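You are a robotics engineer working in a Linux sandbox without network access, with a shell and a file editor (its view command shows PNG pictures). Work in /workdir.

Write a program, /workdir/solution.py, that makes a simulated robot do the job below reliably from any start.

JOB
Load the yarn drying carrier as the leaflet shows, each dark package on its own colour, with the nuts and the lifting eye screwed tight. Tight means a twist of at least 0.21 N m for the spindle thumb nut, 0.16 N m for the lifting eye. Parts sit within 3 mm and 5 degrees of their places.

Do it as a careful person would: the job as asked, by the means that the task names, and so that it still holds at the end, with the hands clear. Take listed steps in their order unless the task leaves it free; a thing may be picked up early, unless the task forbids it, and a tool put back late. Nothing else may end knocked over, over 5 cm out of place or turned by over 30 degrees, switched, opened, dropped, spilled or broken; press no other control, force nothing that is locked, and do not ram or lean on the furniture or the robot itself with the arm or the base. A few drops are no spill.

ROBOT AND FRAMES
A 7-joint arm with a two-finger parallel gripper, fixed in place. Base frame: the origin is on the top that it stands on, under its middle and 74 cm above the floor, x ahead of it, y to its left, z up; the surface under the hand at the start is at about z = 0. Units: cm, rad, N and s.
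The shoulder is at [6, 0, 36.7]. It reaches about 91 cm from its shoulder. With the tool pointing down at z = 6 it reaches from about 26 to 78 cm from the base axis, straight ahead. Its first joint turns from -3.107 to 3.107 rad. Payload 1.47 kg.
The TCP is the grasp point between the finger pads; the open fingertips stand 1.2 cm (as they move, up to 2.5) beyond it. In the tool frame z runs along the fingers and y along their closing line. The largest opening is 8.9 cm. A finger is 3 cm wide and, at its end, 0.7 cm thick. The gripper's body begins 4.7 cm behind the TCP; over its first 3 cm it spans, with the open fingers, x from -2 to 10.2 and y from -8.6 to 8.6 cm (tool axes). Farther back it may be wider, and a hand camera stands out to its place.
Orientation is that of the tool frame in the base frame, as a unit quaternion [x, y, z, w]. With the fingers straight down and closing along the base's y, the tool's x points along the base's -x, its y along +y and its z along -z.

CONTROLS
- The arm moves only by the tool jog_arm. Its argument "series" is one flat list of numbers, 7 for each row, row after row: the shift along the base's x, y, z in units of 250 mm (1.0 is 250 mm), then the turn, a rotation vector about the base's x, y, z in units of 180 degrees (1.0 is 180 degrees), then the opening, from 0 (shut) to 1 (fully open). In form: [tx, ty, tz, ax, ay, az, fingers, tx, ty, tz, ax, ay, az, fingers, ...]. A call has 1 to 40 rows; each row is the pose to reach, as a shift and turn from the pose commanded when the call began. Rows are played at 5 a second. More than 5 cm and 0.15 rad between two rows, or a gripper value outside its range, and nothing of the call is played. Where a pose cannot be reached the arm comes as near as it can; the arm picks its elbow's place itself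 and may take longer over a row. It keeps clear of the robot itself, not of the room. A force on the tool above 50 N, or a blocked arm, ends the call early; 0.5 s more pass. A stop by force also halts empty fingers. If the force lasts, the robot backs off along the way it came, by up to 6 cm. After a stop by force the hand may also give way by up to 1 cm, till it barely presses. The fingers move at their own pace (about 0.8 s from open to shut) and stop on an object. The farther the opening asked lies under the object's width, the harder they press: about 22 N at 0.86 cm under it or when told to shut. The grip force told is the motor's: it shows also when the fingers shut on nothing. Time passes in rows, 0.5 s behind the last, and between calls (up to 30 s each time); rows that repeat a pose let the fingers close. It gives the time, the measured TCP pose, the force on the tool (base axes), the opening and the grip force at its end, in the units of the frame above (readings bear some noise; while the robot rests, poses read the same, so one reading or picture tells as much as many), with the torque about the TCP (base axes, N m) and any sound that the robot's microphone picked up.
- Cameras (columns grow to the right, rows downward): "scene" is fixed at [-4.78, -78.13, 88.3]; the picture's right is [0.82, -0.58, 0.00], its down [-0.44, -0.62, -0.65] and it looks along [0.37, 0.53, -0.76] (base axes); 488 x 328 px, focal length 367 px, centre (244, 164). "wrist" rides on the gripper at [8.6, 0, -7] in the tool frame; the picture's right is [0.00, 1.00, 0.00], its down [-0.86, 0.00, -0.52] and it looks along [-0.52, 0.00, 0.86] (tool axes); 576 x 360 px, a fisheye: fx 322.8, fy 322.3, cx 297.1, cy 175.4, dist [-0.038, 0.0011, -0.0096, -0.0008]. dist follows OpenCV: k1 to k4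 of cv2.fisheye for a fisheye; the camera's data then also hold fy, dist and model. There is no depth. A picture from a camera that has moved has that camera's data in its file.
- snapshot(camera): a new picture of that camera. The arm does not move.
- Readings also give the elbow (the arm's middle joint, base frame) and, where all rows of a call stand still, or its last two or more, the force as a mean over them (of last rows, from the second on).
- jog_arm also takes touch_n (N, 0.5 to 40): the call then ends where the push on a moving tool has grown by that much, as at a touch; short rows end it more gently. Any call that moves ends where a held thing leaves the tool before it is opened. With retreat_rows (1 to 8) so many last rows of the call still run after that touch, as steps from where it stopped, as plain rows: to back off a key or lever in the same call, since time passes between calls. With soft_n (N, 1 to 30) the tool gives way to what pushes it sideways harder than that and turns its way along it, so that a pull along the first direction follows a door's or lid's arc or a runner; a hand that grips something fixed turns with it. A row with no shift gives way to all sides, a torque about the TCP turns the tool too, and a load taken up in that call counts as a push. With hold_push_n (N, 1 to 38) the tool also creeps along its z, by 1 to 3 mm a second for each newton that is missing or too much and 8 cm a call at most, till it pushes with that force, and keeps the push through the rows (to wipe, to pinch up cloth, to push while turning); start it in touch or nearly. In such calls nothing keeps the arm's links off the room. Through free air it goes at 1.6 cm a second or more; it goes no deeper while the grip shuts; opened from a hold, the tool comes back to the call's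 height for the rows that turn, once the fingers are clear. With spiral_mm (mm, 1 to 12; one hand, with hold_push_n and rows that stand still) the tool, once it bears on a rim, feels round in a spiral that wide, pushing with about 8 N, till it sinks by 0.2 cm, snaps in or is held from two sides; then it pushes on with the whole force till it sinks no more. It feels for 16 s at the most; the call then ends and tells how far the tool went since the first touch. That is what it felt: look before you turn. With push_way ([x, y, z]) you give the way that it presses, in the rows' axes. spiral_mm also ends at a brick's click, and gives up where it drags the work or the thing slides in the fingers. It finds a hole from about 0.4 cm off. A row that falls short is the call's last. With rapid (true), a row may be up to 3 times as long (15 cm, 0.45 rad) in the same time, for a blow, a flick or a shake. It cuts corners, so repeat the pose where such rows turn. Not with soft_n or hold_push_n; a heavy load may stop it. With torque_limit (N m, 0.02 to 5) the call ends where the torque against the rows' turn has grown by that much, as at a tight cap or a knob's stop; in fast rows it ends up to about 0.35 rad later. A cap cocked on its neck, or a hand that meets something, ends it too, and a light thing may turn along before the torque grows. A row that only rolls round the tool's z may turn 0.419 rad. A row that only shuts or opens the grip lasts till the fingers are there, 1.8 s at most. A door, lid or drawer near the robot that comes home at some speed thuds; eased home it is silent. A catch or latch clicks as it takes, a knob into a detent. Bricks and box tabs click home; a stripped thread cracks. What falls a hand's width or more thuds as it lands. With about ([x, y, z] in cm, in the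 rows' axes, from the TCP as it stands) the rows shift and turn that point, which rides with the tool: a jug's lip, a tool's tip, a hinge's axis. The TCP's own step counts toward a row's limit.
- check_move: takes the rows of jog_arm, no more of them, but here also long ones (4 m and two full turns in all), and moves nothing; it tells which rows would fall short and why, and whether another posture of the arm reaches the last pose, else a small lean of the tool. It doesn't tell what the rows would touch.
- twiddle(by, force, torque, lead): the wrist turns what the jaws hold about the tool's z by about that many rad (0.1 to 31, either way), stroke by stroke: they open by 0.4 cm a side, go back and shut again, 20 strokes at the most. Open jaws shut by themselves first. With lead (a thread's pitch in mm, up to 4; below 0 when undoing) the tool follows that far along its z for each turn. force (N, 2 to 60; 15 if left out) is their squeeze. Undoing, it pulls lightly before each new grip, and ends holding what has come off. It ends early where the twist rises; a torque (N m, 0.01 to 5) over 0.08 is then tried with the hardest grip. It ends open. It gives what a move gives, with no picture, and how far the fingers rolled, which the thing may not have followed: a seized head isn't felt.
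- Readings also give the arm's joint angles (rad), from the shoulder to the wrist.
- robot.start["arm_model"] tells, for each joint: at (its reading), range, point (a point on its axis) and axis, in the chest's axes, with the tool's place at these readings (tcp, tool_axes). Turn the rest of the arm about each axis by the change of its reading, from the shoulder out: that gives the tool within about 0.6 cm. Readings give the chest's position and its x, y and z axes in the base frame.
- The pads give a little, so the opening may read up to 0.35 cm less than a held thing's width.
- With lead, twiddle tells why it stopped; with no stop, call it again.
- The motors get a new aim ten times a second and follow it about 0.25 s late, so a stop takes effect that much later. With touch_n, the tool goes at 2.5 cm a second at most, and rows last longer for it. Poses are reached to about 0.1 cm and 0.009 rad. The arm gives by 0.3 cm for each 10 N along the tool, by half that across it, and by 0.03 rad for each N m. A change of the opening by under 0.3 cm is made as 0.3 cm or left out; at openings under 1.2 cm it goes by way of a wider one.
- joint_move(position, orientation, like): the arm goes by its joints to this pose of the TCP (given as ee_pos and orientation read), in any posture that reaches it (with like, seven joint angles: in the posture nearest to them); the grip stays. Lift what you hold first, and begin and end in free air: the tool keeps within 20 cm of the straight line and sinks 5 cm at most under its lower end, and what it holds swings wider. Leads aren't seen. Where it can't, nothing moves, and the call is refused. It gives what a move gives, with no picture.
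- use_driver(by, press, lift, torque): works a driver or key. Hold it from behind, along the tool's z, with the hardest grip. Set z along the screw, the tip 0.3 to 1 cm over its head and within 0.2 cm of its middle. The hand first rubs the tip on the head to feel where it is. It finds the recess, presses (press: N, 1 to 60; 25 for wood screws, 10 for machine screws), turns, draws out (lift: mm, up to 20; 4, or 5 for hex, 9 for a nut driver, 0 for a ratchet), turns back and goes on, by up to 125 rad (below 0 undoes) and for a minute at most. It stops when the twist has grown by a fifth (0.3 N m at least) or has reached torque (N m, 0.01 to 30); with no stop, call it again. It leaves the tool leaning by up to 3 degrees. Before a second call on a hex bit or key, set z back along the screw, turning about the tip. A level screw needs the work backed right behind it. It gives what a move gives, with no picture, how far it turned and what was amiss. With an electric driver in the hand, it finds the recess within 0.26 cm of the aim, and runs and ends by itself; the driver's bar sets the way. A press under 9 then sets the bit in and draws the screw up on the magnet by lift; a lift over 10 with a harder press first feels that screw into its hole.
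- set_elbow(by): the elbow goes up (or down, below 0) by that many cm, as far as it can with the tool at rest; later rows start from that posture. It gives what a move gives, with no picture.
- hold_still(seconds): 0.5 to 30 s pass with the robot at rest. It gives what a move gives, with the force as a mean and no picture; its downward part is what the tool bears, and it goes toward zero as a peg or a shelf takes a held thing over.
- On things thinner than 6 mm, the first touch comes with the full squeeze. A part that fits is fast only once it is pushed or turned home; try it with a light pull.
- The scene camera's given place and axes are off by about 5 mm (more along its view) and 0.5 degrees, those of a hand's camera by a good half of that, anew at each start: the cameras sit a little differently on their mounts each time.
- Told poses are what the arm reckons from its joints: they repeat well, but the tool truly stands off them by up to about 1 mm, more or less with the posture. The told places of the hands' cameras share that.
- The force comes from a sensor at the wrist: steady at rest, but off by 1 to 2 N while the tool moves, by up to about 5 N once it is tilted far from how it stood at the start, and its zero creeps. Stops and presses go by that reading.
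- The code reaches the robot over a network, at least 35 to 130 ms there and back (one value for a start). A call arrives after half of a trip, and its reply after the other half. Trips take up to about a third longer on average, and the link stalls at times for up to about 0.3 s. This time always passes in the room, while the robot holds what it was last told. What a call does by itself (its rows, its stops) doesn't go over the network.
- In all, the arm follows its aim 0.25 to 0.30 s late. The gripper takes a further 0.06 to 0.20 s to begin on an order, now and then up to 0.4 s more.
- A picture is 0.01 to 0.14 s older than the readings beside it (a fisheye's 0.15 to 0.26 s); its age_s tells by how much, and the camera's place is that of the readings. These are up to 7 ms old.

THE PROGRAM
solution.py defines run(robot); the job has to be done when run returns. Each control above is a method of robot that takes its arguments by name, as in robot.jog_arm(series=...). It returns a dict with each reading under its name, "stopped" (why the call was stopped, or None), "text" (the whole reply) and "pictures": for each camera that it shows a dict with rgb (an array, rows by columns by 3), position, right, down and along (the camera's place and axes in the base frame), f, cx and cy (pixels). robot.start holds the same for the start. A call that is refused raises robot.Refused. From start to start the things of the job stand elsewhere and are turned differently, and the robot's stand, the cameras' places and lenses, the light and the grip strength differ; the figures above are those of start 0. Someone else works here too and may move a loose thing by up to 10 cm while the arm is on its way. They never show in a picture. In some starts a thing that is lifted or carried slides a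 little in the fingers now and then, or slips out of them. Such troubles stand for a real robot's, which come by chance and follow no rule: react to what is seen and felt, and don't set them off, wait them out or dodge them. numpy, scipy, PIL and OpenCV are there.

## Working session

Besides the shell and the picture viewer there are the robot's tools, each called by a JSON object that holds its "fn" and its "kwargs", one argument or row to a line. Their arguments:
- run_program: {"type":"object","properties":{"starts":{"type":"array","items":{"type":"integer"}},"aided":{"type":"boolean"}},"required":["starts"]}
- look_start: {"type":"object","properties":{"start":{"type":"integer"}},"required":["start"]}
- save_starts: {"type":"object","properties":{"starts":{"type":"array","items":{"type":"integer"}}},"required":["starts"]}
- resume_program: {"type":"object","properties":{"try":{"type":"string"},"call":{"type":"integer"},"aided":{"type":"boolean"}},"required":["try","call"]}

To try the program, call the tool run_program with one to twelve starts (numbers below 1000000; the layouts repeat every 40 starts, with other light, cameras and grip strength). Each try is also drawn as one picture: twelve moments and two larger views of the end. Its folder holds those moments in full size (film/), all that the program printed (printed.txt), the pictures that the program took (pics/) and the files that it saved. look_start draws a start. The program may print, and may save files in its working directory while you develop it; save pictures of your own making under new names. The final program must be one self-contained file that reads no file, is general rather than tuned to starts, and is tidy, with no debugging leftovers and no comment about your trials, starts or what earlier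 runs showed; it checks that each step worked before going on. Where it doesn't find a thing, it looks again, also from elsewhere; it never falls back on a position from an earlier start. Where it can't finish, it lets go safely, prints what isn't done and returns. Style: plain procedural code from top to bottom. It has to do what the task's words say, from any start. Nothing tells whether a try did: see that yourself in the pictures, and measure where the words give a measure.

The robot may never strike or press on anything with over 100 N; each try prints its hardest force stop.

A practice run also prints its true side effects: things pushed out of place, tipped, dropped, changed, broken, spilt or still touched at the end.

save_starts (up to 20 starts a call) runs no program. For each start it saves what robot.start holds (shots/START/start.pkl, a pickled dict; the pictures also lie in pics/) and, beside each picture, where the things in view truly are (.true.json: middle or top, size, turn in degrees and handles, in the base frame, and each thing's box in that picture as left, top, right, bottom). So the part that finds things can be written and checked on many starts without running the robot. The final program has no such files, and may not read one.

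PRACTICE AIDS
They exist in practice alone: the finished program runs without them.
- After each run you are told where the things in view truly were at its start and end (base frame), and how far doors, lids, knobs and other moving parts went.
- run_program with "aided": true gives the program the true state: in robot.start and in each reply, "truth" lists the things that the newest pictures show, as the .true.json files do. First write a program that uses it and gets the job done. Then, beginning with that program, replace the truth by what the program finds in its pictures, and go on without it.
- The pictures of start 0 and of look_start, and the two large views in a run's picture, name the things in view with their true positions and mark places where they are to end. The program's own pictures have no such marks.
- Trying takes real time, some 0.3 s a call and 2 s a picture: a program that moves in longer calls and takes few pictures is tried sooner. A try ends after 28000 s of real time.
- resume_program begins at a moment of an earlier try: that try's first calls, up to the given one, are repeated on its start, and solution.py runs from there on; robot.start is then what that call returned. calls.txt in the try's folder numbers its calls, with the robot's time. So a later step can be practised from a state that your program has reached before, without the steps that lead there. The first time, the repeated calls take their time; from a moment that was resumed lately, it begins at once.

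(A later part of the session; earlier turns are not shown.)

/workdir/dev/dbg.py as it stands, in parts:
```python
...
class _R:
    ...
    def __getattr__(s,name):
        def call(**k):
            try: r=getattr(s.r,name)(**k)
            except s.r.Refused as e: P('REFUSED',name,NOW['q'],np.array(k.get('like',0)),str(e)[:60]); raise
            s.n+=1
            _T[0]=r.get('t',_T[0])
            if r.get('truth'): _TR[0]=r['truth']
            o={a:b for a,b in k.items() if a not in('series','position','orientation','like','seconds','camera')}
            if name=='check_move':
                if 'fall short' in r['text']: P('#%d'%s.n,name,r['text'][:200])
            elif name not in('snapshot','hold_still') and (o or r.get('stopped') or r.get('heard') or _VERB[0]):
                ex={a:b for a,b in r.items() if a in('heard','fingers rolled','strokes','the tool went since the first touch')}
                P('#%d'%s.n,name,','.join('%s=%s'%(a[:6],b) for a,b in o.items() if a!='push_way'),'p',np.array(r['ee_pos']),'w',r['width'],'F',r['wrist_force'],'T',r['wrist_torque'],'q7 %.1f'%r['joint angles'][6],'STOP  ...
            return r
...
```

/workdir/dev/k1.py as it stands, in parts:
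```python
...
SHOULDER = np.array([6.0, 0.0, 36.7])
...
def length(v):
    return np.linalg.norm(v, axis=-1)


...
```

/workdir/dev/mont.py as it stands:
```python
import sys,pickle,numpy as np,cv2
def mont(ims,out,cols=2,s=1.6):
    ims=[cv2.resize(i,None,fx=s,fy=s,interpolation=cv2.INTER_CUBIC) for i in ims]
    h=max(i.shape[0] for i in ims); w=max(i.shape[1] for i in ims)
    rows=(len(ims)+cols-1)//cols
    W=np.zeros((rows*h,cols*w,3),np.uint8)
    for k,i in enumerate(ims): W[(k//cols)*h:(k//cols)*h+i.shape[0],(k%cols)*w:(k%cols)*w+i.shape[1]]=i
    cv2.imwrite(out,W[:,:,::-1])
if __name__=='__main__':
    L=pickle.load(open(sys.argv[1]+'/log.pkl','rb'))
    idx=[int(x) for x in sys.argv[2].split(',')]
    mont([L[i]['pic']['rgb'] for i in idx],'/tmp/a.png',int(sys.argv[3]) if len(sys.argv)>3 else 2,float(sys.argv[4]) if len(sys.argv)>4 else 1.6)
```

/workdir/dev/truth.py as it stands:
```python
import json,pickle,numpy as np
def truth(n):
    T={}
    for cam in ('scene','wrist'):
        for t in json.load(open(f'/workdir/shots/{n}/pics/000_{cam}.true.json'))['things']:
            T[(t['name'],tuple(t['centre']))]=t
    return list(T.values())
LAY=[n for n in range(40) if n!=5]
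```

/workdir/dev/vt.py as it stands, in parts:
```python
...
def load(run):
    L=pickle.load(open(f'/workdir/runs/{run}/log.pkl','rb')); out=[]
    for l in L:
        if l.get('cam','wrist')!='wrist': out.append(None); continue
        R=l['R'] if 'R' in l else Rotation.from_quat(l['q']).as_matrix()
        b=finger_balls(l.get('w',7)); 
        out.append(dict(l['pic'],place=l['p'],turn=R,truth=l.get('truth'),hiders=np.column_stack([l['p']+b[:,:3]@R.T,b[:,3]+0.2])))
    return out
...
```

```bash
cd /workdir; grep -h "twiddle" runs/022_start*/trace.txt | wc -l; for n in 0 1 12 13 16 17 18 20 21 22 26 48; do echo "== $n"; grep -h "twiddle" runs/022_start$n/trace.txt | sed -E 's/.*#([0-9]+) twiddle by=([0-9]+),[^ ]* p (\[[^]]*\]) w ([0-9.]+) F (\[[^]]*\]) T \[[^]]*\] q7 ([-0-9.]+)(.*)/\1 by\2 \3 w\4 \5 q\6 \7/' | sed -E "s/'fingers rolled'/r/; s/'strokes'/s/" | cut -c1-150; done 2>&1 | head -130; sed -n '505,508p' runs/022_start16/calls.txt | cut -c1-300
```

```text
141
== 0
510 by31 [ 20.27 -17.36  20.22] w4.6 [0.1, 0.4, 0.2] q1.3   {r: 6.632, s: 6} 6
511 by31 [ 20.26 -17.35  20.13] w4.72 [0.2, 0.5, 0.3] q1.4   {r: 6.458, s: 6} 6
512 by31 [ 20.21 -17.32  20.15] w4.64 [0.3, 0.4, 0.5] q1.1   {r: 5.934, s: 6} 6
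513 by31 [ 20.19 -17.36  20.17] w4.72 [0.6, 0.5, 0.4] q1.0   {r: 5.236, s: 6} 6
514 by31 [ 20.29 -17.29  20.06] w4.64 [0.5, 0.4, 0.5] q1.3   {r: 5.411, s: 7} 7
515 by31 [ 20.18 -17.34  20.12] w4.72 [0.5, 0.3, 0.4] q1.0   {r: 3.84, s: 7} 7
528 by31 [ 20.2  -17.43  20.16] w4.51 [0.7, 0.8, 0.7] q0.6  STOP t the wrist rose to the torque asked for {r: 4.381, s: 6} the twist at the wrist rose
529 by3 [ 20.19 -17.43  20.14] w4.51 [0.7, 0.5, 0.5] q0.6  STOP t the wrist rose to the torque asked for {r: 0.017, s: 2} the twist at the wrist rose 
559 by31 [ 29.86 -23.21  19.99] w4.72 [0.7, 0.5, 0.2] q2.8   {r: 16.93, s: 6} 6
560 by31 [ 29.88 -23.2   19.63] w4.72 [0.7, 0.4, 0.2] q2.8   {r: 15.708, s: 6} 6
561 by31 [ 29.85 -23.16  19.47] w4.68 [0.9, 0.4, 0.1] q1.2  STOP t the wrist rose to the torque asked for {r: 5.585, s: 4} the twist at the wrist rose
562 by3 [ 29.88 -23.15  19.46] w4.6 [0.7, 0.5, 0.1] q1.2  STOP t the wrist rose to the torque asked for {r: 0.017, s: 2} the twist at the wrist rose t
592 by31 [ 30.04 -11.94  19.88] w4.47 [1.0, 0.7, -0.1] q3.1   {r: 17.802, s: 7} 7
593 by31 [ 30.08 -11.95  19.55] w4.47 [1.0, 0.8, 0.2] q3.1   {r: 15.708, s: 6} 6
594 by31 [ 30.07 -11.82  19.5 ] w4.47 [1.0, 0.7, 0.0] q1.1  STOP t the wrist rose to the torque asked for {r: 4.974, s: 4} the twist at the wrist rose
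595 by3 [ 30.11 -11.77  19.48] w4.47 [1.0, 0.7, -0.1] q1.2  STOP t the wrist rose to the torque asked for {r: 0.017, s: 2} the twist at the wrist rose
== 1
712 by31 [20.14 18.44 19.96] w4.47 [0.6, -0.4, 0.5] q2.4   {r: 19.548, s: 7} 7
713 by31 [20.1  18.4  19.73] w4.47 [1.0, -0.1, -0.1] q2.3   {r: 15.533, s: 6} 6
714 by31 [20.08 18.44 19.56] w4.47 [0.7, -0.5, 0.2] q1.6  STOP t the wrist rose to the torque asked for {r: 2.67, s: 3} the twist at the wrist rose to
715 by3 [20.07 18.45 19.55] w4.47 [0.6, -0.4, 0.2] q1.6  STOP t the wrist rose to the torque asked for {r: 0.017, s: 2} the twist at the wrist rose to
752 by31 [30.22 13.46 19.83] w4.71 [0.3, -0.7, 0.5] q2.5   {r: 19.897, s: 7} 7
753 by31 [30.22 13.44 19.59] w4.71 [0.2, -1.1, 0.6] q2.6   {r: 15.882, s: 6} 6
754 by31 [30.23 13.5  19.47] w4.68 [0.4, -0.6, 0.5] q1.7  STOP t the wrist rose to the torque asked for {r: 2.67, s: 4} the twist at the wrist rose to
755 by3 [30.23 13.52 19.47] w4.47 [0.7, -0.8, 0.5] q1.7  STOP t the wrist rose to the torque asked for {r: 0.017, s: 2} the twist at the wrist rose to
796 by31 [29.41 24.7  19.75] w4.71 [0.3, -0.6, 0.0] q2.9   {r: 19.373, s: 7} 7
797 by31 [29.44 24.74 19.54] w4.71 [0.2, -0.6, -0.2] q2.9   {r: 15.708, s: 6} 6
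798 by31 [29.4  24.7  19.44] w4.68 [0.0, -0.9, 0.0] q0.2  STOP t the wrist rose to the torque asked for {r: 3.194, s: 4} the twist at the wrist rose t
799 by3 [29.44 24.72 19.42] w4.47 [-0.2, -0.9, -0.3] q0.2  STOP t the wrist rose to the torque asked for {r: 0.017, s: 2} the twist at the wrist rose 
== 12
477 by31 [25.98 -0.45 19.79] w4.49 [-0.4, 0.5, -0.4] q2.6   {r: 19.897, s: 7} 7
478 by31 [26.07 -0.42 19.57] w4.49 [-0.2, 0.4, -0.5] q2.4   {r: 15.359, s: 6} 6
479 by31 [25.97 -0.44 19.47] w4.51 [-0.2, 0.5, -0.6] q1.7  STOP t the wrist rose to the torque asked for {r: 3.142, s: 3} the twist at the wrist rose 
480 by3 [25.95 -0.41 19.45] w4.49 [-0.3, 0.6, -0.5] q0.9  STOP t the wrist rose to the torque asked for {r: 0.82, s: 3} the twist at the wrist rose to
519 by31 [ 28.74 -11.32  19.94] w4.6 [-0.3, 0.3, -0.4] q-0.2   {r: 16.232, s: 6} 6
520 by31 [ 28.77 -11.34  19.54] w4.49 [-0.3, 0.2, -0.5] q3.1   {r: 19.199, s: 7} 7
521 by31 [ 28.79 -11.4   19.4 ] w4.49 [-0.5, 0.5, -0.1] q2.4  STOP t the wrist rose to the torque asked for {r: 4.014, s: 6} the twist at the wrist ro
522 by3 [ 28.75 -11.37  19.45] w4.49 [-0.3, 0.3, -0.4] q0.7  STOP t the wrist rose to the torque asked for {r: 0.175, s: 2} the twist at the wrist ros
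554 by31 [36.85 -3.54 19.92] w4.49 [-0.5, 0.5, -0.5] q3.1   {r: 20.071, s: 7} 7
555 by31 [36.79 -3.49 19.65] w4.49 [-0.4, 0.7, -0.4] q3.1   {r: 15.708, s: 6} 6
556 by31 [36.81 -3.5  19.61] w4.44 [-0.1, 0.6, -0.4] q1.5  STOP t the wrist rose to the torque asked for {r: 2.286, s: 3} the twist at the wrist rose 
557 by3 [36.86 -3.45 19.55] w4.51 [-0.4, 0.4, -0.4] q2.1  STOP t the wrist rose to the torque asked for {r: 0.611, s: 2} the twist at the wrist rose t
== 13
408 by31 [20.98  9.   20.45] w4.64 [-0.9, 0.1, -1.1] q3.1   {r: 6.772, s: 10} 0
409 by31 [20.9   8.88 20.48] w4.52 [-0.5, 0.3, -1.0] q2.9   {r: 6.632, s: 9} 9
410 by31 [20.87  8.91 20.22] w4.71 [-0.4, 0.0, -1.2] q1.8   {r: 7.208, s: 8} 8
411 by31 [20.86  8.88 20.17] w3.12 [-0.2, 0.2, -0.9] q2.5  STOP  no room for the strokes {r: 0.401, s: 5} s
429 by31 [21.    9.04 20.4 ] w3.12 [-0.7, 0.3, -0.7] q3.1  STOP  no room for the strokes {r: 4.974, s: 9} s
442 by31 [20.89  8.96 20.36] w4.77 [-0.4, 0.5, -1.0] q3.1   {r: 7.487, s: 9} 9
443 by31 [20.88  8.93 20.34] w4.67 [-0.5, 0.1, -0.6] q2.3   {r: 5.742, s: 11} 1
444 by31 [20.87  8.9  20.3 ] w4.64 [-0.6, 0.4, -0.4] q-0.4  STOP t the wrist rose to the torque asked for {r: 0.035, s: 2} the twist at the wrist rose
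445 by3 [20.9   8.84 20.28] w4.52 [-0.6, 0.1, -0.2] q2.4   {r: 3.002, s: 2} 2
446 by31 [20.85  8.86 20.24] w4.64 [-0.5, 0.4, -0.1] q-0.3  STOP t the wrist rose to the torque asked for {r: 0.175, s: 2} the twist at the wrist rose
447 by3 [20.84  8.83 20.21] w4.52 [-0.4, 0.5, -0.4] q-0.3  STOP t the wrist rose to the torque asked for {r: 0.017, s: 2} the twist at the wrist rose 
564 by31 [31.    3.81 19.83] w4.6 [-0.7, 0.4, -0.3] q2.8   {r: 16.232, s: 6} 6
565 by31 [31.05  3.85 19.56] w4.48 [-0.7, 0.4, -0.2] q2.7   {r: 15.708, s: 6} 6
566 by31 [30.95  3.81 19.38] w4.48 [-0.5, 0.5, -0.3] q-0.5  STOP t the wrist rose to the torque asked for {r: 6.58, s: 5} the twist at the wrist rose 
567 by3 [30.92  3.73 19.41] w4.6 [-0.6, 0.7, -0.2] q2.0   {r: 3.002, s: 3} 3
568 by31 [30.9   3.71 19.38] w4.52 [-0.6, 0.3, 0.2] q-0.8  STOP t the wrist rose to the torque asked for {r: 0.017, s: 2} the twist at the wrist rose 
569 by3 [30.91  3.73 19.36] w4.52 [-0.8, 0.7, -0.1] q-0.7  STOP t the wrist rose to the torque asked for {r: 0.017, s: 2} the twist at the wrist rose 
602 by31 [30.38 15.03 19.8 ] w4.67 [-0.5, 0.3, -0.1] q2.8   {r: 20.42, s: 7} 7
603 by31 [30.3  15.06 19.42] w4.6 [-0.7, 0.4, 0.1] q2.8   {r: 15.708, s: 6} 6
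604 by31 [30.44 15.04 19.37] w4.48 [-0.5, 0.5, -0.2] q0.6  STOP t the wrist rose to the torque asked for {r: 2.566, s: 4} the twist at the wrist rose 
605 by3 [30.47 15.03 19.36] w4.48 [-0.5, 0.9, -0.6] q0.6  STOP t the wrist rose to the torque asked for {r: 0.017, s: 2} the twist at the wrist rose t
== 16
506 by31 [20.89  9.69 20.14] w4.61 [0.4, 0.5, 0.3] q2.6   {r: 12.881, s: 8} 8
507 by31 [21.36 14.54 21.32] w4.68 [0.9, 3.4, 5.7] q2.5  STOP  blocked (hand on something outside); the command {r: 6.056, s: 4} 4
508 by31 [21.14 14.64 21.91] w0.0 [0.4, 0.5, 0.0] q2.5  STOP e shut, and hold nothing {r: 0.0, s: 0} g
529 by31 [20.91  9.65 20.64] w0.0 [0.4, 0.7, 0.3] q1.4  STOP e shut, and hold nothing {r: 0.0, s: 0} g
550 by31 [20.98  9.63 20.64] w0.0 [0.5, 0.6, 0.5] q1.4  STOP e shut, and hold nothing {r: 0.0, s: 0} g
== 17
375 by31 [20.24 25.09 19.73] w4.63 [-0.2, -0.1, 0.6] q2.7   {r: 18.326, s: 7} 7
376 by31 [20.19 25.05 19.37] w4.55 [0.3, 0.0, 0.9] q2.7   {r: 15.708, s: 6} 6
377 by31 [20.21 25.06 19.27] w4.47 [0.2, -0.2, 1.0] q-0.0  STOP t the wrist rose to the torque asked for {r: 3.875, s: 4} the twist at the wrist rose 
378 by3 [20.22 25.06 19.25] w4.68 [-0.2, 0.1, 0.9] q0.5  STOP t the wrist rose to the torque asked for {r: 0.367, s: 2} the twist at the wrist rose to
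416 by31 [29.23 18.27 19.81] w4.6 [-0.3, 0.3, 1.0] q2.8   {r: 19.024, s: 7} 7
417 by31 [29.2  18.25 19.46] w4.47 [-0.3, 0.2, 0.8] q2.8   {r: 15.708, s: 6} 6
418 by31 [29.21 18.23 19.43] w4.47 [-0.3, -0.1, 0.8] q0.3  STOP t the wrist rose to the torque asked for {r: 3.176, s: 4} the twist at the wrist rose 
419 by3 [29.24 18.25 19.42] w4.47 [-0.6, 0.1, 0.6] q0.3  STOP t the wrist rose to the torque asked for {r: 0.017, s: 2} the twist at the wrist rose to
456 by31 [30.57 29.42 19.86] w4.68 [-0.3, 0.0, 0.6] q2.6   {r: 19.024, s: 7} 7
457 by31 [30.61 29.44 19.49] w4.68 [-0.4, 0.4, 0.7] q2.6   {r: 15.708, s: 6} 6
458 by31 [30.57 29.47 19.53] w4.68 [-0.2, -0.1, 0.5] q1.8  STOP t the wrist rose to the torque asked for {r: 2.426, s: 3} the twist at the wrist rose 
459 by3 [30.54 29.49 19.53] w4.47 [-0.5, 0.1, 0.8] q1.9  STOP t the wrist rose to the torque asked for {r: 0.017, s: 2} the twist at the wrist rose to
== 18
478 by31 [20.41  9.13 20.52] w3.14 [0.3, 0.1, -0.5] q3.1  STOP  no room for the strokes {r: 6.196, s: 9} s
491 by31 [20.56  9.27 20.42] w3.04 [0.4, -0.7, -0.3] q3.1  STOP  no room for the strokes {r: 5.219, s: 8} s
503 by31 [20.35  9.2  20.04] w4.74 [0.1, 0.4, -0.6] q2.9   {r: 6.877, s: 8} 8
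504 by31 [20.38  9.15 19.91] w3.14 [0.3, 0.2, -0.4] q3.1  STOP  no room for the strokes {r: 3.944, s: 8} s
== 20
377 by31 [35.18 16.04 19.78] w4.73 [0.0, 0.1, -0.3] q2.9   {r: 20.944, s: 7} 7
378 by31 [35.21 16.02 19.46] w4.69 [-0.1, 0.2, 0.1] q2.9   {r: 15.708, s: 6} 6
379 by31 [35.21 16.03 19.44] w4.69 [0.0, -0.1, -0.1] q1.7  STOP t the wrist rose to the torque asked for {r: 1.466, s: 3} the twist at the wrist rose 
380 by3 [35.21 16.01 19.42] w4.49 [-0.1, -0.3, 0.0] q1.8  STOP t the wrist rose to the torque asked for {r: 0.017, s: 2} the twist at the wrist rose t
412 by31 [29.57  6.26 19.89] w4.49 [0.1, -0.5, -0.4] q2.7   {r: 16.581, s: 6} 6
413 by31 [29.5   6.24 19.48] w4.49 [-0.3, -0.7, -0.2] q2.6   {r: 15.708, s: 6} 6
414 by31 [29.54  6.25 19.38] w4.49 [-0.1, -0.5, -0.2] q0.7  STOP t the wrist rose to the torque asked for {r: 5.393, s: 5} the twist at the wrist rose
415 by3 [29.56  6.24 19.37] w4.49 [0.0, -0.4, -0.3] q0.7  STOP t the wrist rose to the torque asked for {r: 0.0, s: 2} the twist at the wrist rose to 
453 by31 [40.76  6.23 19.73] w4.49 [-0.1, -0.1, -0.5] q2.7   {r: 20.42, s: 7} 7
454 by31 [40.84  6.27 19.4 ] w4.49 [0.1, -0.2, -0.4] q2.7   {r: 15.708, s: 6} 6
455 by31 [40.83  6.24 19.37] w4.49 [0.2, 0.0, -0.5] q0.7  STOP t the wrist rose to the torque asked for {r: 1.885, s: 3} the twist at the wrist rose t
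456 by3 [40.85  6.2  19.37] w4.6 [-0.1, -0.1, -0.2] q0.7  STOP t the wrist rose to the torque asked for {r: 0.017, s: 2} the twist at the wrist rose t
== 21
377 by31 [19.99 24.1  19.82] w0.76 [0.4, -1.0, 0.7] q-0.0  STOP ut on nothing {'heard': 'thud', r: 2.618, s: 2} g
397 by31 [19.84 23.89 20.07] w1.44 [0.4, -0.3, 0.8] q2.7   {r: 17.628, s: 7} 7
417 by31 [19.75 23.9  20.08] w1.44 [0.1, -0.3, 0.7] q2.7   {r: 19.373, s: 7} 7
517 by31 [19.72 23.88 19.81] w4.67 [0.4, 0.1, 0.7] q2.7   {r: 18.675, s: 7} 7
518 by31 [19.75 23.89 19.43] w4.64 [0.5, 0.1, 1.2] q2.5   {r: 15.359, s: 6} 6
519 by31 [19.75 23.92 19.33] w4.56 [0.2, -0.1, 0.5] q-0.3  STOP t the wrist rose to the torque asked for {r: 4.014, s: 4} the twist at the wrist rose 
520 by3 [19.77 23.96 19.33] w4.48 [0.3, 0.0, 0.7] q-0.2  STOP t the wrist rose to the torque asked for {r: 0.017, s: 2} the twist at the wrist rose to
658 by31 [29.02 17.5  19.85] w4.67 [0.4, -0.2, 1.0] q2.7   {r: 19.722, s: 7} 7
659 by31 [29.02 17.52 19.4 ] w4.67 [0.3, -0.2, 1.1] q2.7   {r: 15.708, s: 6} 6
660 by31 [29.01 17.51 19.43] w4.67 [0.6, -0.2, 0.8] q2.0  STOP t the wrist rose to the torque asked for {r: 2.67, s: 3} the twist at the wrist rose to
661 by3 [29.02 17.55 19.44] w4.48 [0.5, -0.2, 0.8] q2.1  STOP t the wrist rose to the torque asked for {r: 0.017, s: 2} the twist at the wrist rose to
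== 22
378 by31 [20.72 20.06 19.91] w4.49 [-0.9, -0.3, -0.5] q2.5   {r: 19.548, s: 7} 7
379 by31 [20.79 20.12 19.65] w4.49 [-1.0, -0.4, -0.5] q2.7   {r: 15.882, s: 6} 6
380 by31 [20.68 20.13 19.55] w4.49 [-0.6, -0.3, -0.5] q1.3  STOP t the wrist rose to the torque asked for {r: 2.321, s: 3} the twist at the wrist rose
381 by3 [20.7  20.16 19.52] w4.68 [-0.6, -0.4, -0.4] q1.6  STOP t the wrist rose to the torque asked for {r: 0.384, s: 2} the twist at the wrist rose 
417 by31 [30.49 14.43 19.84] w4.68 [-1.1, -0.6, -0.3] q2.9   {r: 19.373, s: 7} 7
418 by31 [30.48 14.43 19.45] w4.68 [-1.0, -0.3, -0.3] q2.8   {r: 15.708, s: 6} 6
419 by31 [30.51 14.43 19.4 ] w4.68 [-1.1, -0.5, -0.2] q0.4  STOP t the wrist rose to the torque asked for {r: 3.194, s: 4} the twist at the wrist rose
420 by3 [30.56 14.42 19.37] w4.49 [-1.1, -0.3, -0.6] q0.4  STOP t the wrist rose to the torque asked for {r: 0.017, s: 2} the twist at the wrist rose 
458 by31 [30.49 25.74 19.79] w4.68 [-0.9, -0.5, -0.3] q2.7   {r: 19.024, s: 7} 7
459 by31 [30.47 25.75 19.5 ] w4.68 [-1.0, -0.8, -0.4] q3.0   {r: 16.057, s: 6} 6
460 by31 [30.46 25.78 19.45] w4.6 [-0.9, -0.5, -0.6] q2.1  STOP t the wrist rose to the torque asked for {r: 2.321, s: 3} the twist at the wrist rose 
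461 by3 [30.47 25.78 19.45] w4.49 [-1.2, -0.6, -0.4] q2.1  STOP t the wrist rose to the torque asked for {r: 0.017, s: 2} the twist at the wrist rose 
== 26
376 by31 [19.33 22.82 19.76] w4.68 [-0.7, 0.0, -0.3] q2.7   {r: 19.373, s: 7} 7
377 by31 [19.33 22.88 19.45] w4.68 [-0.4, 0.3, -0.1] q2.7   {r: 15.708, s: 6} 6
505 828.1 s jog_arm
506 890.1 s twiddle
507 922.2 s twiddle
508 924.9 s twiddle
```

```bash
cd /workdir; ls runs/018_start0 | head -20; sed -n '/> do_step 0 nut/,$p' runs/022_start21/trace.txt | cut -c1-210 | grep -v "snap\|found\|fit " | head -75
```

```text
calls.txt
film
film.png
log.pkl
pics
printed.txt
solution.py
trace.txt
 > do_step 0 nut nut t=522
  > take {nut [20.38  5.39  0.5 ]} t=522
   way 46 rank 0 cost 6.6 z[-0.28  0.28 -0.92] x[ 0.65 -0.65 -0.39] q[ 0.01  0.25  0.17  2.96  1.06  0.33 -0.1 ]
   < recheck { } {nut [20.38  5.39  0.5 ]} = True
   #354 jog_arm touch_=5 p [20.96  4.77  3.44] w 4.4 F [0.0, -0.6, 0.6] T [0.04, -0.03, 0.0] q7 -0.1   
   < reach_down  = True
   < shut_on {nut [20.41  5.27  0.5 ]} 3.10 = True
  < take  = True
  > screw_on 0 t=539
   > hover 0 17.00 t=539
    way 156 rank 0 cost 0.3 z[-0.27 -0.28 -0.92] x[ 0.65  0.66 -0.39] q[ 0.52 -0.1   0.46  2.51  0.13  1.11  0.1 ]
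    < measure_held { } = True
      held [0.46 0.   2.97] [-0.39 -0.   -0.92] -> [ 0.39 -0.09  3.31] [-0.52  0.   -0.85]
    < aim { } 0 = [20.03 24.2  -0.  ]
    < measure_held { } = True
      held [ 0.39 -0.09  3.31] [-0.52  0.   -0.85] -> [ 0.32 -0.14  3.35] [-0.52  0.   -0.85]
    < aim { } 0 = [20.02 24.18 -0.  ]
   < hover  = True
   #367 jog_arm touch_=3,soft_n=1.5 p [21.18 25.16 20.98] w 3.08 F [0.3, -0.6, 1.6] T [0.07, -0.01, -0.04] q7 0.1 STOP row 8: the force on the tool changed by as much a  
   #368 jog_arm touch_=3,soft_n=1.5 p [21.18 25.17 20.96] w 3.08 F [0.4, -0.6, 0.9] T [0.08, -0.01, -0.05] q7 0.1 STOP row 2: the force on the tool changed by as much a  
   > tighten 0 t=553
    > come_over 0 20.20 4.40 t=555
     way 156 rank 0 cost 0.3 z[-0. -0. -1.] x[ 0.87  0.5  -0.  ] q[ 1.01 -0.46  0.04  2.87  0.03  0.73  0.5 ]
     #376 jog_arm touch_=8 p [19.99 24.28 20.14] w 4.4 F [0.3, -0.2, 0.9] T [0.03, 0.06, 0.02] q7 0.5   
    < come_over  = True
    #377 twiddle by=31,lead=1.25,torque=0.3 p [19.99 24.1  19.82] w 0.76 F [0.4, -1.0, 0.7] T [0.07, 0.11, 0.02] q7 -0.0 STOP ut on nothing {'heard': 'thud', 'fingers rolled': 2.618, 'strokes': 2} g
    < tighten_nut  = False
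    > seated 0 nut t=585
     < shows_on { } 0 nut = False
     > seen_from_above 0 nut t=588
      < aim { } 0 = [19.98 24.03 -0.  ]
      < shows_on { } 0 nut 0.00 = False
      < aim { } 0 = [19.98 24.   -0.  ]
      < shows_on { } 0 nut 0.00 = False
     < seen_from_above  = False
    < seated  = False
    > come_over 0 20.20 4.40 t=600
     way 145 rank 0 cost 0.7 z[-0.  0. -1.] x[ 0.96 -0.26 -0.  ] q[ 1.02 -0.46  0.02  2.87  0.01  0.73  1.3 ]
     #396 jog_arm touch_=8 p [19.96 24.11 20.24] w 4.44 F [0.4, -0.3, 0.9] T [0.04, 0.07, 0.02] q7 1.3   
    < come_over  = True
    #397 twiddle by=31,lead=1.25,torque=0.3 p [19.84 23.89 20.07] w 1.44 F [0.4, -0.3, 0.8] T [0.02, 0.08, 0.02] q7 2.7  {'fingers rolled': 17.628, 'strokes': 7} 7
    < tighten_nut  = False
    > seated 0 nut t=672
     < shows_on { } 0 nut = False
     > seen_from_above 0 nut t=676
      < aim { } 0 = [19.85 23.93 -0.  ]
      < shows_on { } 0 nut 0.00 = False
      < aim { } 0 = [19.86 24.01 -0.  ]
      < shows_on { } 0 nut 0.00 = False
     < seen_from_above  = False
    < seated  = False
    > come_over 0 20.20 4.40 t=690
     way 153 rank 0 cost 0.2 z[ 0.  0. -1.] x[-0.09 -1.   -0.  ] q[ 1.03 -0.47  0.03  2.88  0.02  0.73  2.7 ]
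     #416 jog_arm touch_=8 p [19.86 24.08 20.15] w 4.44 F [0.5, -0.4, 0.8] T [0.06, 0.08, 0.02] q7 2.7   
    < come_over  = True
    #417 twiddle by=31,lead=1.25,torque=0.3 p [19.75 23.9  20.08] w 1.44 F [0.1, -0.3, 0.7] T [0.04, 0.03, 0.01] q7 2.7  {'fingers rolled': 19.373, 'strokes': 7} 7
    < tighten_nut  = False
    > seated 0 nut t=767
     < shows_on { } 0 nut = False
     > seen_from_above 0 nut t=771
      < aim { } 0 = [19.74 23.88 -0.  ]
      < shows_on { } 0 nut 0.00 = False
      < aim { } 0 = [19.7  23.93 -0.  ]
      < shows_on { } 0 nut 0.00 = False
     < seen_from_above  = False
    < seated  = False
   < tighten  = False
  < screw_on  = False
  > free_hand  t=784
  < free_hand  = True
  > survey  t=786
   < find_carrier  = True
   < eye_in  = {eye [28.14 59.29  0.  ]}
   < eye_in  = {eye [28.07 58.94  0.26]}
  < survey  = True
```

```bash
cd /workdir; for n in 0 13 18 12 48; do echo "=== $n"; sed -n '/> do_step . nut/,$p' runs/022_start$n/trace.txt | grep -E "do_step|> come_over|way|soft_n|held \[|screw_on|hold_p" | cut -c1-175 | head -$([ $n = 48 ] && echo 40 || echo 22); done
```

```text
=== 0
 > do_step 0 nut nut t=767
   way 111 rank 0 cost 2.2 z[ 0.  0. -1.] x[-0. -1. -0.] q[-1.13  0.43  0.02  2.59 -0.05  0.13  0.5 ]
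  > screw_on 0 t=785
    way 154 rank 0 cost 1.3 z[-0. -0. -1.] x[-0.71 -0.71  0.  ] q[-1.59 -0.96  0.86  2.99  0.79  1.06  0.9 ]
      held [ 0.07 -0.    2.66] [ 0.  0. -1.] -> [-0.07  0.02  2.87] [ 0.  0. -1.]
   #505 jog_arm touch_=3,soft_n=1.5 p [ 20.24 -17.39  21.38] w 3.13 F [0.2, 0.5, 0.8] T [-0.04, 0.03, -0.01] q7 0.9 STOP row 4: the force on the tool changed by as much a  
   #506 jog_arm touch_=3,soft_n=1.5 p [ 20.24 -17.4   21.38] w 3.13 F [0.0, 0.4, 0.5] T [-0.01, 0.02, -0.02] q7 0.9 STOP row 2: the force on the tool changed by as much a  
   #507 jog_arm hold_p=5,spiral=3 p [ 20.04 -17.56  20.82] w 3.13 F [0.7, -0.2, 1.0] T [-0.03, 0.01, -0.02] q7 0.9 STOP row 5: it sank and bears again, or is held from t {'the
    > come_over 0 20.20 4.40 t=1185
     way 152 rank 0 cost 1.1 z[ 0.  0. -1.] x[-0.74 -0.67 -0.  ] q[-1.64 -1.02  0.89  2.98  0.82  1.12  0.9 ]
  < screw_on  = True
 < do_step  = True
 > do_step 1 nut nut t=1264
   way 150 rank 0 cost 3.0 z[ 0.  0. -1.] x[-0.26 -0.97 -0.  ] q[-1.16  0.58 -0.06  2.26  0.12  0.3   0.5 ]
  > screw_on 1 t=1280
    way 153 rank 0 cost 0.3 z[ 0.  0. -1.] x[-0.71 -0.71 -0.  ] q[-1.03 -0.24  0.26  2.7   0.1   0.67  1.5 ]
      held [ 0.   -0.    2.64] [-0.  0. -1.] -> [0.08 0.05 2.6 ] [-0.  0. -1.]
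   #555 jog_arm touch_=3,soft_n=1.5 p [ 29.9  -23.11  20.34] w 3.13 F [0.3, 0.7, 0.8] T [0.01, 0.13, -0.02] q7 1.5 STOP row 8: the force on the tool changed by as much a  
   #556 jog_arm touch_=3,soft_n=1.5 p [ 29.9  -23.11  20.34] w 3.13 F [0.6, 0.6, 1.0] T [0.0, 0.14, -0.03] q7 1.5 STOP row 2: the force on the tool changed by as much a  
  < screw_on  = True
 < do_step  = True
 > do_step 2 nut nut t=1470
=== 13
 > do_step 0 nut nut t=614
   way 79 rank 0 cost 4.1 z[-0.17  0.1  -0.98] x[ 0.85 -0.49 -0.2 ] q[-0.51  0.24 -0.05  3.03  0.07  0.07 -0.1 ]
  > screw_on 0 t=631
    way 110 rank 0 cost 1.3 z[-0.17 -0.1  -0.98] x[ 0.85  0.49 -0.2 ] q[ 0.38 -0.76  0.19  3.02  0.14  1.08 -0.1 ]
      held [ 0.27 -0.    2.76] [-0.2   0.   -0.98] -> [0.26 0.03 2.73] [-0.2  -0.   -0.98]
   #397 jog_arm touch_=3,soft_n=1.5 p [21.08  8.98 20.84] w 3.12 F [-0.9, 0.5, -1.5] T [-0.09, -0.04, 0.02] q7 -0.2 STOP row 7: the force on the tool changed by as much a  
   #398 jog_arm touch_=3,soft_n=1.5 p [21.04  8.98 20.51] w 3.12 F [-1.2, 0.9, -1.3] T [-0.09, 0.0, 0.01] q7 -0.2 STOP row 4: the force on the tool changed by as much a  
   #399 jog_arm touch_=3,soft_n=1.5 p [21.04  8.98 20.51] w 3.12 F [-0.7, 0.3, -0.8] T [-0.11, -0.01, 0.02] q7 -0.2 STOP row 2: the force on the tool changed by as much a  
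    > come_over 0 20.20 4.40 t=646
     way 114 rank 0 cost 1.9 z[-0. -0. -1.] x[ 0.01  1.   -0.  ] q[ 1.54 -1.89 -1.09  3.06 -1.12  1.93 -0.1 ]
    > come_over 0 20.20 4.40 t=894
     way 112 rank 0 cost 2.4 z[-0. -0. -1.] x[ 0.21  0.98 -0.  ] q[ 1.54 -1.89 -1.09  3.06 -1.11  1.92  0.1 ]
    > come_over 0 20.20 4.40 t=965
     way 110 rank 0 cost 1.9 z[-0.  0. -1.] x[ 0.5  -0.86 -0.  ] q[ 1.53 -1.88 -1.09  3.06 -1.11  1.91  2.5 ]
  < screw_on  = True
 < do_step  = True
 > do_step 1 nut nut t=1192
   way 102 rank 0 cost 4.8 z[-0. -0. -1.] x[ 0.26  0.97 -0.  ] q[-1.27  0.37  0.07  2.72 -0.42  0.06 -2.1 ]
  > screw_on 1 t=1211
    way 155 rank 0 cost 0.9 z[ 0. -0. -1.] x[-0.25  0.97 -0.  ] q[ 0.11 -0.56  0.07  2.97  0.05  0.74 -1.7 ]
      held [-0.08 -0.    2.5 ] [-0.  0. -1.] -> [-0.01 -0.06  2.72] [-0.  0. -1.]
   #474 jog_arm touch_=3,soft_n=1.5 p [31.06  4.08 21.34] w 3.12 F [-0.5, 0.3, 0.0] T [-0.07, -0.04, 0.04] q7 -1.7 STOP row 4: the force on the tool changed by as much a  
=== 18
 > do_step 0 nut nut t=730
   way 67 rank 0 cost 5.4 z[-0.28  0.28 -0.92] x[ 0.65 -0.65 -0.39] q[-0.81  0.28  0.14  2.87  0.02  0.39  0.1 ]
  > screw_on 0 t=750
    way 108 rank 0 cost 0.5 z[-0.34 -0.2  -0.92] x[ 0.8   0.46 -0.39] q[ 0.28 -0.5   0.29  2.86  0.14  1.17 -0.1 ]
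      held [ 0.48 -0.    3.02] [-0.39  0.   -0.92] -> [0.44 0.06 2.9 ] [-0.39 -0.   -0.92]
   #469 jog_arm touch_=3,soft_n=1.5 p [20.93  9.38 20.64] w 3.07 F [-0.7, -0.2, 0.4] T [0.08, -0.14, 0.01] q7 -0.1 STOP row 8: the force on the tool changed by as much a  
   #470 jog_arm touch_=3,soft_n=1.5 p [20.93  9.38 20.64] w 3.07 F [-0.7, -0.3, 0.4] T [0.08, -0.14, 0.0] q7 -0.1 STOP row 2: the force on the tool changed by as much a  
    > come_over 0 20.20 4.40 t=766
     way 134 rank 0 cost 2.0 z[ 0. -0. -1.] x[-0.  1. -0.] q[ 1.54 -1.89 -1.08  3.07 -1.1   1.92 -0.1 ]
    > come_over 0 20.20 4.40 t=838
     way 135 rank 0 cost 2.0 z[-0.  0. -1.] x[ 0.91 -0.41 -0.  ] q[ 1.54 -1.89 -1.08  3.07 -1.1   1.92  1.9 ]
    > come_over 0 20.20 4.40 t=910
     way 133 rank 0 cost 1.9 z[-0.  0. -1.] x[ 0.32 -0.95 -0.  ] q[ 1.52 -1.86 -1.07  3.08 -1.09  1.89  2.7 ]
  < screw_on  = False
   way 38 rank 0 cost 4.0 z[ 0.    0.2  -0.98] x[0.   0.98 0.2 ] q[-1.33  0.31  0.39  2.91 -0.02  0.1  -2.5 ]
   way 39 rank 0 cost 5.5 z[-0.14 -0.14 -0.98] x[ 0.69  0.69 -0.2 ] q[ 0.03  0.41 -0.79  2.91 -1.01 -0.1  -0.5 ]
   way 86 rank 0 cost 16.0 z[-0.39  0.   -0.92] x[ 0.92 -0.   -0.39] q[-0.52  0.25 -0.1   2.98 -0.71  0.32  0.1 ]
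   way 69 rank 0 cost 2.3 z[-0. -0. -1.] x[ 0.  1. -0.] q[-0.62  0.35  0.09  2.87  0.39 -0.08 -2.5 ]
   way 63 rank 0 cost 3.1 z[ 0. -0. -1.] x[ 0.71 -0.71  0.  ] q[-0.62  0.35  0.07  2.86  0.33 -0.07 -0.1 ]
  > screw_on 0 t=1424
    way 131 rank 0 cost 2.2 z[-0.  0. -1.] x[-0.71  0.71  0.01] q[ 1.51 -1.88 -1.12  3.08 -1.13  1.9  -0.9 ]
      held [ 0.07 -0.    2.6 ] [ 0.01  0.   -1.  ] -> [0.21 0.01 2.45] [ 0.01  0.   -1.  ]
=== 12
 > do_step 0 nut nut t=572
   way 65 rank 0 cost 8.6 z[-0.34  0.19 -0.92] x[-0.8   0.46  0.39] q[ 0.51  0.69 -0.97  2.83  1.09  0.67  2.1 ]
  > screw_on 0 t=593
    REFUSED joint_move [ 1.09  0.21 -1.78  1.72  0.64  1.86  1.95] [ 0.71 -0.08 -1.2   1.74  0.43  1.73  2.14] it found no way there; nothing moved
    way 139 rank 0 cost 0.6 z[-0.28 -0.28 -0.92] x[-0.65 -0.65  0.39] q[ 0.16 -0.44  0.07  2.84 -0.21  1.09  2.7 ]
      held [-0.47 -0.    2.94] [ 0.39  0.   -0.92] -> [-0.2   0.09  2.62] [ 0.39  0.   -0.92]
   #376 jog_arm touch_=3,soft_n=1.5 p [26.64  0.18 21.12] w 3.0 F [0.0, -0.2, 0.5] T [-0.07, 0.01, 0.01] q7 2.7 STOP row 4: the force on the tool changed by as much a  
   #377 jog_arm touch_=3,soft_n=1.5 p [26.62  0.15 21.07] w 3.0 F [-0.3, -0.2, 1.0] T [-0.08, 0.0, 0.02] q7 2.7 STOP row 3: the force on the tool changed by as much a  
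   #378 jog_arm hold_p=5,spiral=3 p [26.55  0.11 20.65] w 3.0 F [0.2, -0.8, 0.6] T [-0.02, 0.02, 0.02] q7 2.7 STOP row 5: it sank and bears again, or is held from t {'the tool
   #379 jog_arm hold_p=5,spiral=4 p [26.55  0.11 20.64] w 3.0 F [-0.1, 0.6, 0.6] T [-0.05, -0.03, 0.03] q7 2.7 STOP row 5: it sank and bears again, or is held from t {'the too
   #380 jog_arm soft_n=1.5 p [26.7   0.11 22.62] w 3.0 F [-0.2, -0.1, -0.7] T [-0.04, -0.01, 0.0] q7 2.6   
  < screw_on  = False
    way 107 rank 0 cost 0.4 z[-0.1  -0.38 -0.92] x[-0.24 -0.89  0.39] q[ 1.07  0.66 -0.26  2.12 -0.03  0.74  2.7 ]
   way 140 rank 0 cost 2.6 z[-0. -0. -1.] x[ 0.71  0.71 -0.  ] q[ 1.05  0.54 -0.23  2.43  0.57  0.22 -0.5 ]
  > screw_on 0 t=772
    way 139 rank 0 cost 1.7 z[-0. -0. -1.] x[ 0.26  0.97 -0.  ] q[ 0.68 -1.16 -0.88  3.06 -0.86  1.22 -0.7 ]
      held [-0.05  0.    2.58] [-0. -0. -1.] -> [-0.01  0.03  2.47] [-0. -0. -1.]
   #472 jog_arm touch_=3,soft_n=1.5 p [26.07 -0.43 20.64] w 3.0 F [-0.3, 0.4, -0.9] T [-0.05, -0.01, 0.0] q7 -0.6 STOP row 6: the force on the tool changed by as much a  
   #473 jog_arm touch_=3,soft_n=1.5 p [26.02 -0.34 20.29] w 3.0 F [-0.2, 0.5, -0.2] T [-0.07, 0.04, 0.01] q7 -0.6 STOP row 4: the force on the tool changed by as much a  
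   #474 jog_arm touch_=3,soft_n=1.5 p [26.02 -0.34 20.29] w 3.0 F [0.0, 0.5, 0.0] T [-0.07, 0.07, -0.01] q7 -0.6 STOP row 3: the force on the tool changed by as much a  
  < screw_on  = True
 < do_step  = True
=== 48
 > do_step 0 nut nut t=544
   way 43 rank 0 cost 6.4 z[-0.1  -0.17 -0.98] x[-0.49 -0.85  0.2 ] q[ 0.85  0.27 -0.47  3.05 -0.42  0.01  2.9 ]
  > screw_on 0 t=562
    way 145 rank 0 cost 0.2 z[-0.   -0.2  -0.98] x[-0.   -0.98  0.2 ] q[ 0.92 -0.27  0.17  2.69 -0.06  0.89  2.7 ]
      held [-0.2   0.    2.87] [ 0.2  -0.   -0.98] -> [0.11 0.15 2.52] [ 0.2   0.   -0.98]
   #369 jog_arm touch_=3,soft_n=1.5 p [20.99 24.99 21.07] w 3.0 F [0.4, -0.7, 0.9] T [0.01, 0.12, -0.02] q7 2.7 STOP row 4: the force on the tool changed by as much a  
   #370 jog_arm touch_=3,soft_n=1.5 p [20.98 24.99 21.06] w 3.0 F [0.3, -0.5, 0.9] T [0.01, 0.1, -0.02] q7 2.7 STOP row 2: the force on the tool changed by as much a  
   #371 jog_arm hold_p=5,spiral=3 p [20.88 24.86 20.57] w 3.0 F [0.5, -0.2, 0.3] T [0.06, 0.03, 0.01] q7 2.7 STOP row 5: it sank and bears again, or is held from t {'the tool 
   #372 jog_arm hold_p=5,spiral=4 p [20.88 24.87 20.57] w 3.0 F [0.3, -0.4, 0.7] T [0.08, 0.01, -0.01] q7 2.7 STOP row 5: it sank and bears again, or is held from t {'the tool
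   #373 jog_arm soft_n=1.5 p [20.94 24.91 22.58] w 3.0 F [0.8, -0.6, -0.5] T [0.09, 0.12, -0.03] q7 2.7   
  < screw_on  = False
    way 127 rank 0 cost 0.3 z[ 0.1  -0.17 -0.98] x[ 0.49 -0.85  0.2 ] q[ 1.6   0.53 -0.09  2.36 -0.15  0.43  2.7 ]
   way 49 rank 0 cost 5.8 z[-0.1  -0.17 -0.98] x[ 0.49  0.85 -0.2 ] q[ 0.72  0.37 -0.8   3.   -1.21 -0.09  0.1 ]
  > screw_on 0 t=732
    way 148 rank 0 cost 0.3 z[ 0.1  -0.17 -0.98] x[-0.49  0.85 -0.2 ] q[ 0.84 -0.33  0.31  2.76 -0.09  0.82 -0.9 ]
      held [ 0.3  -0.    2.84] [-0.2   0.   -0.98] -> [0.26 0.09 2.82] [-0.2  -0.   -0.98]
   #463 jog_arm touch_=3,soft_n=1.5 p [20.65 24.72 20.59] w 3.07 F [0.9, -0.2, 1.0] T [0.03, 0.14, -0.02] q7 -0.9 STOP row 8: the force on the tool changed by as much a  
   #464 jog_arm touch_=3,soft_n=1.5 p [20.65 24.72 20.59] w 3.07 F [1.0, 0.0, 0.8] T [0.02, 0.15, -0.01] q7 -0.9 STOP row 3: the force on the tool changed by as much a  
    > come_over 0 20.20 4.40 t=746
     way 148 rank 0 cost 0.2 z[ 0. -0. -1.] x[-0.51  0.86 -0.  ] q[ 0.99 -0.43  0.04  2.85  0.03  0.72 -1.1 ]
  < screw_on  = True
 < do_step  = True
 > do_step 1 nut nut t=925
   way 66 rank 0 cost 7.0 z[-0.19  0.34 -0.92] x[ 0.46 -0.8  -0.39] q[-0.89  0.29  0.13  2.85  0.19  0.4   0.1 ]
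  > screw_on 1 t=943
    way 134 rank 0 cost 0.4 z[-0.27 -0.28 -0.92] x[ 0.65  0.65 -0.39] q[-0.14 -0.03  0.82  2.44 -0.03  1.12 -0.1 ]
      held [ 0.36 -0.    2.97] [-0.39  0.   -0.92] -> [ 0.22 -0.    3.05] [-0.39 -0.   -0.92]
   #501 jog_arm touch_=3,soft_n=1.5 p [30.65 18.51 21.01] w 3.0 F [0.4, -0.7, 0.8] T [0.07, 0.08, -0.03] q7 -0.1 STOP row 7: the force on the tool changed by as much a  
   #502 jog_arm touch_=3,soft_n=1.5 p [30.64 18.5  20.99] w 3.0 F [0.4, -0.3, 0.8] T [0.03, 0.1, -0.02] q7 -0.1 STOP row 2: the force on the tool changed by as much a  
   #503 jog_arm hold_p=5,spiral=3 p [30.57 18.39 20.57] w 3.0 F [1.2, -0.4, 0.9] T [0.05, 0.13, -0.02] q7 -0.1 STOP row 5: it sank and bears again, or is held from t {'the too
    > come_over 1 20.20 4.40 t=964
     way 133 rank 0 cost 0.2 z[-0. -0. -1.] x[ 0.87  0.5  -0.  ] q[ 0.6  -0.38  0.04  2.82  0.02  0.71  0.1 ]
  < screw_on  = True
 < do_step  = True
 > do_step 2 nut nut t=1151
   way 130 rank 0 cost 2.6 z[-0. -0. -1.] x[ 0.97  0.26 -0.  ] q[ 1.52  0.48 -0.04  2.51  0.13  0.15  1.1 ]
  > screw_on 2 t=1168
    way 151 rank 0 cost 0.2 z[-0.  0. -1.] x[ 0.5  -0.87 -0.  ] q[ 0.86 -0.07 -0.    2.54  0.    0.67  1.9 ]
      held [ 0.01 -0.    2.58] [-0.  0. -1.] -> [-0.    0.08  3.19] [ 0.05 -0.   -1.  ]
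      held [-0.    0.08  3.19] [ 0.05 -0.   -1.  ] -> [0.09 0.07 3.11] [ 0.05 -0.   -1.  ]
```

```bash
cd /workdir; sed -n '/^# -* screwing/,/^def screw_on/p' runs/018_start0/solution.py; grep -h "torque_" runs/018_start12/trace.txt | cut -c1-170 | head -40
```

```text
# ---------------------------------------------------------------- screwing

PITCH = 0.125
# The opening that clears a part as the hand goes back, its width, the twist to end on, and the TCP's height once it is home.
SCREWS = {"nut": dict(opening=4.3, width=3.0, twist=0.32, grip=19.5), "eye": dict(opening=5.6, width=0.95, twist=0.26, grip=22.2)}


def roll_room(way, posts, width):
    """How far the hand can roll about the upright from here; way is 1 for tightening and -1 for undoing."""
    q = NOW["q"][None]
    for angle in np.arange(0.15, 6, 0.15):
        q = follow(q, NOW["place"][None], (rz(-way * angle) @ NOW["turn"])[None])
        if joint_room(q)[0] < 0.2 or min(clearances(q, width, posts))[0] < 0.8:
            return angle - 0.15
    return 5.85


def roll(robot, angle, goal, step=0.4, **options):
    """Roll the hand clockwise from above while it moves to a goal; gives how far it rolled and whether it was stopped."""
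    before, turn, count = NOW["q"].copy(), NOW["turn"], int(abs(angle) / step) + 1
    rows = [[*s * (goal - NOW["place"]) / 25, 0, 0, -s * angle / np.pi, NOW["opening"] / 8.9] for s in np.arange(1, count + 1) / count]
    reply = note(robot.jog_arm(series=np.ravel(rows).tolist(), **options))
    rolled = -Rotation.from_matrix(NOW["turn"] @ turn.T).as_rotvec()[2]
    guess = NOW["q"][6] - before[6] if reply["stopped"] else angle
    return guess + wrap(rolled - guess), bool(reply["stopped"])


def run_down(robot, index, goal):
    """Screw a part down stroke by stroke and tighten it; tells whether it twice withstood the full twist."""
    kind, posts = STACKS[index][-1], obstacles(but_spindle=index)
    screw, turned, home, proofs = SCREWS[kind], 0.0, False, 0
    while turned < 70:
        back = roll_room(-1, posts, screw["opening"])
        back = np.pi * (back >= np.pi) if kind == "eye" else back
        if back and (not home or roll_room(1, posts, screw["opening"]) < 1.0):
            set_fingers(robot, screw["opening"])
            roll(robot, -back, goal)
        set_fingers(robot, 0.0)
        stroke = min(roll_room(1, posts, screw["opening"]), 1.0 if home else 5.85)
        if abs(NOW["width"] - screw["width"]) > 0.45 or stroke < 0.1:
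            return False
        sunk = np.array([*goal[:2], max(goal[2] - stroke * PITCH / (2 * np.pi), min(goal[2], screw["grip"]))])
        rolled, stopped = roll(robot, stroke, sunk, 0.05 if home else 0.25 if turned > 22 else 0.4, torque_limit=screw["twist"] if home else 0.14)
        goal, turned = goal + (sunk - goal) * rolled / stroke, turned + max(rolled, 0.3)
        proofs = proofs + 1 if home and stopped else 0
        if proofs == 2:
            return True
        home = stopped or (home and stroke < 1.0)
    return False


def screw_on(robot, index):
```

```bash
cd /workdir; python3 - <<'E'
import sys; sys.path.insert(0,'dev')
from vt import *
import glob,json
# spindle radii in all layouts
rs=[]
for d in sorted(glob.glob('shots/*'),key=lambda s:int(s.split('/')[1])):
    f=glob.glob(d+'/pics/*scene*.true.json')
    T=json.load(open(f[0])); T=T if isinstance(T,list) else T.get('things',T)
    c=[t for t in T if 'carrier' in t['name']]
    if not c: print(d,'none'); continue
    c=c[0]; k=[k for k in c if 'turn' in k or 'yaw' in k][0]; m=c.get('centre',c.get('middle'))
    out=[]
    for a in np.radians(c[k]+np.array([-90,30,150])):
        p=np.array(m[:2])+6.5*np.array([np.cos(a),np.sin(a)]); out.append((length(p-SHOULDER[:2]),p))
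    r,p=min(out,key=lambda o:o[0]); rs.append((round(r,1),d.split('/')[1],p.round(0).tolist(),round(length(np.array(m[:2])-SHOULDER[:2]),1)))
for r in sorted(rs): print(r,end='; ')
E
```

```text
(np.float64(14.0), '32', [16.0, 9.0], np.float64(19.3)); (np.float64(14.9), '9', [19.0, -7.0], np.float64(20.8)); (np.float64(16.1), '23', [20.0, 9.0], np.float64(21.7)); (np.float64(16.2), '6', [20.0, 7.0], np.float64(22.3)); (np.float64(16.8), '28', [21.0, 8.0], np.float64(22.7)); (np.float64(16.9), '18', [20.0, 9.0], np.float64(22.7)); (np.float64(17.1), '19', [20.0, 9.0], np.float64(22.8)); (np.float64(17.3), '13', [21.0, 9.0], np.float64(23.3)); (np.float64(17.8), '16', [21.0, 10.0], np.float64(23.5)); (np.float64(18.2), '10', [19.0, 13.0], np.float64(23.3)); (np.float64(18.4), '35', [17.0, 15.0], np.float64(22.6)); (np.float64(19.0), '2', [20.0, 13.0], np.float64(24.5)); (np.float64(19.9), '27', [19.0, 15.0], np.float64(24.7)); (np.float64(19.9), '39', [20.0, 14.0], np.float64(24.9)); (np.float64(20.0), '12', [26.0, -0.0], np.float64(25.0)); (np.float64(20.0), '30', [26.0, -0.0], np.float64(25.6)); (np.float64(22.5), '0', [20.0, -17.0], np.float64(27.2)); (np.float64(23.2), '1', [20.0, 18.0], np.float64(28.0)); (np.float64(23.2), '3', [19.0, 19.0], np.float64(27.7)); (np.float64(23.8), '37', [18.0, 20.0], np.float64(27.8)); (np.float64(24.0), '11', [27.0, 11.0], np.float64(30.5)); (np.float64(24.0), '25', [21.0, 19.0], np.float64(28.7)); (np.float64(24.4), '20', [30.0, 6.0], np.float64(30.7)); (np.float64(24.5), '29', [21.0, 20.0], np.float64(28.3)); (np.float64(24.5), '34', [28.0, -10.0], np.float64(28.0)); (np.float64(24.9), '22', [21.0, 20.0], np.float64(29.2)); (np.float64(25.3), '4', [18.0, 22.0], np.float64(29.1)); (np.float64(26.3), '38', [17.0, 24.0], np.float64(29.9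)); (np.float64(26.5), '26', [19.0, 23.0], np.float64(30.1)); (np.float64(27.1), '7', [20.0, 23.0], np.float64(31.4)); (np.float64(27.8), '21', [20.0, 24.0], np.float64(31.1)); (np.float64(28.0), '36', [20.0, 24.0], np.float64(31.9)); (np.float64(28.6), '8', [21.0, 24.0], np.float64(31.9)); (np.float64(28.9), '17', [20.0, 25.0], np.float64(31.9)); (np.float64(29.2), '33', [29.0, 18.0], np.float64(32.0)); (np.float64(30.4), '14', [35.0, -9.0], np.float64(33.4)); (np.float64(30.9), '31', [37.0, -2.0], np.float64(36.1)); (np.float64(35.9), '24', [27.0, 29.0], np.float64(39.4)); (np.float64(40.6), '15', [43.0, 18.0], np.float64(44.1)); 
```

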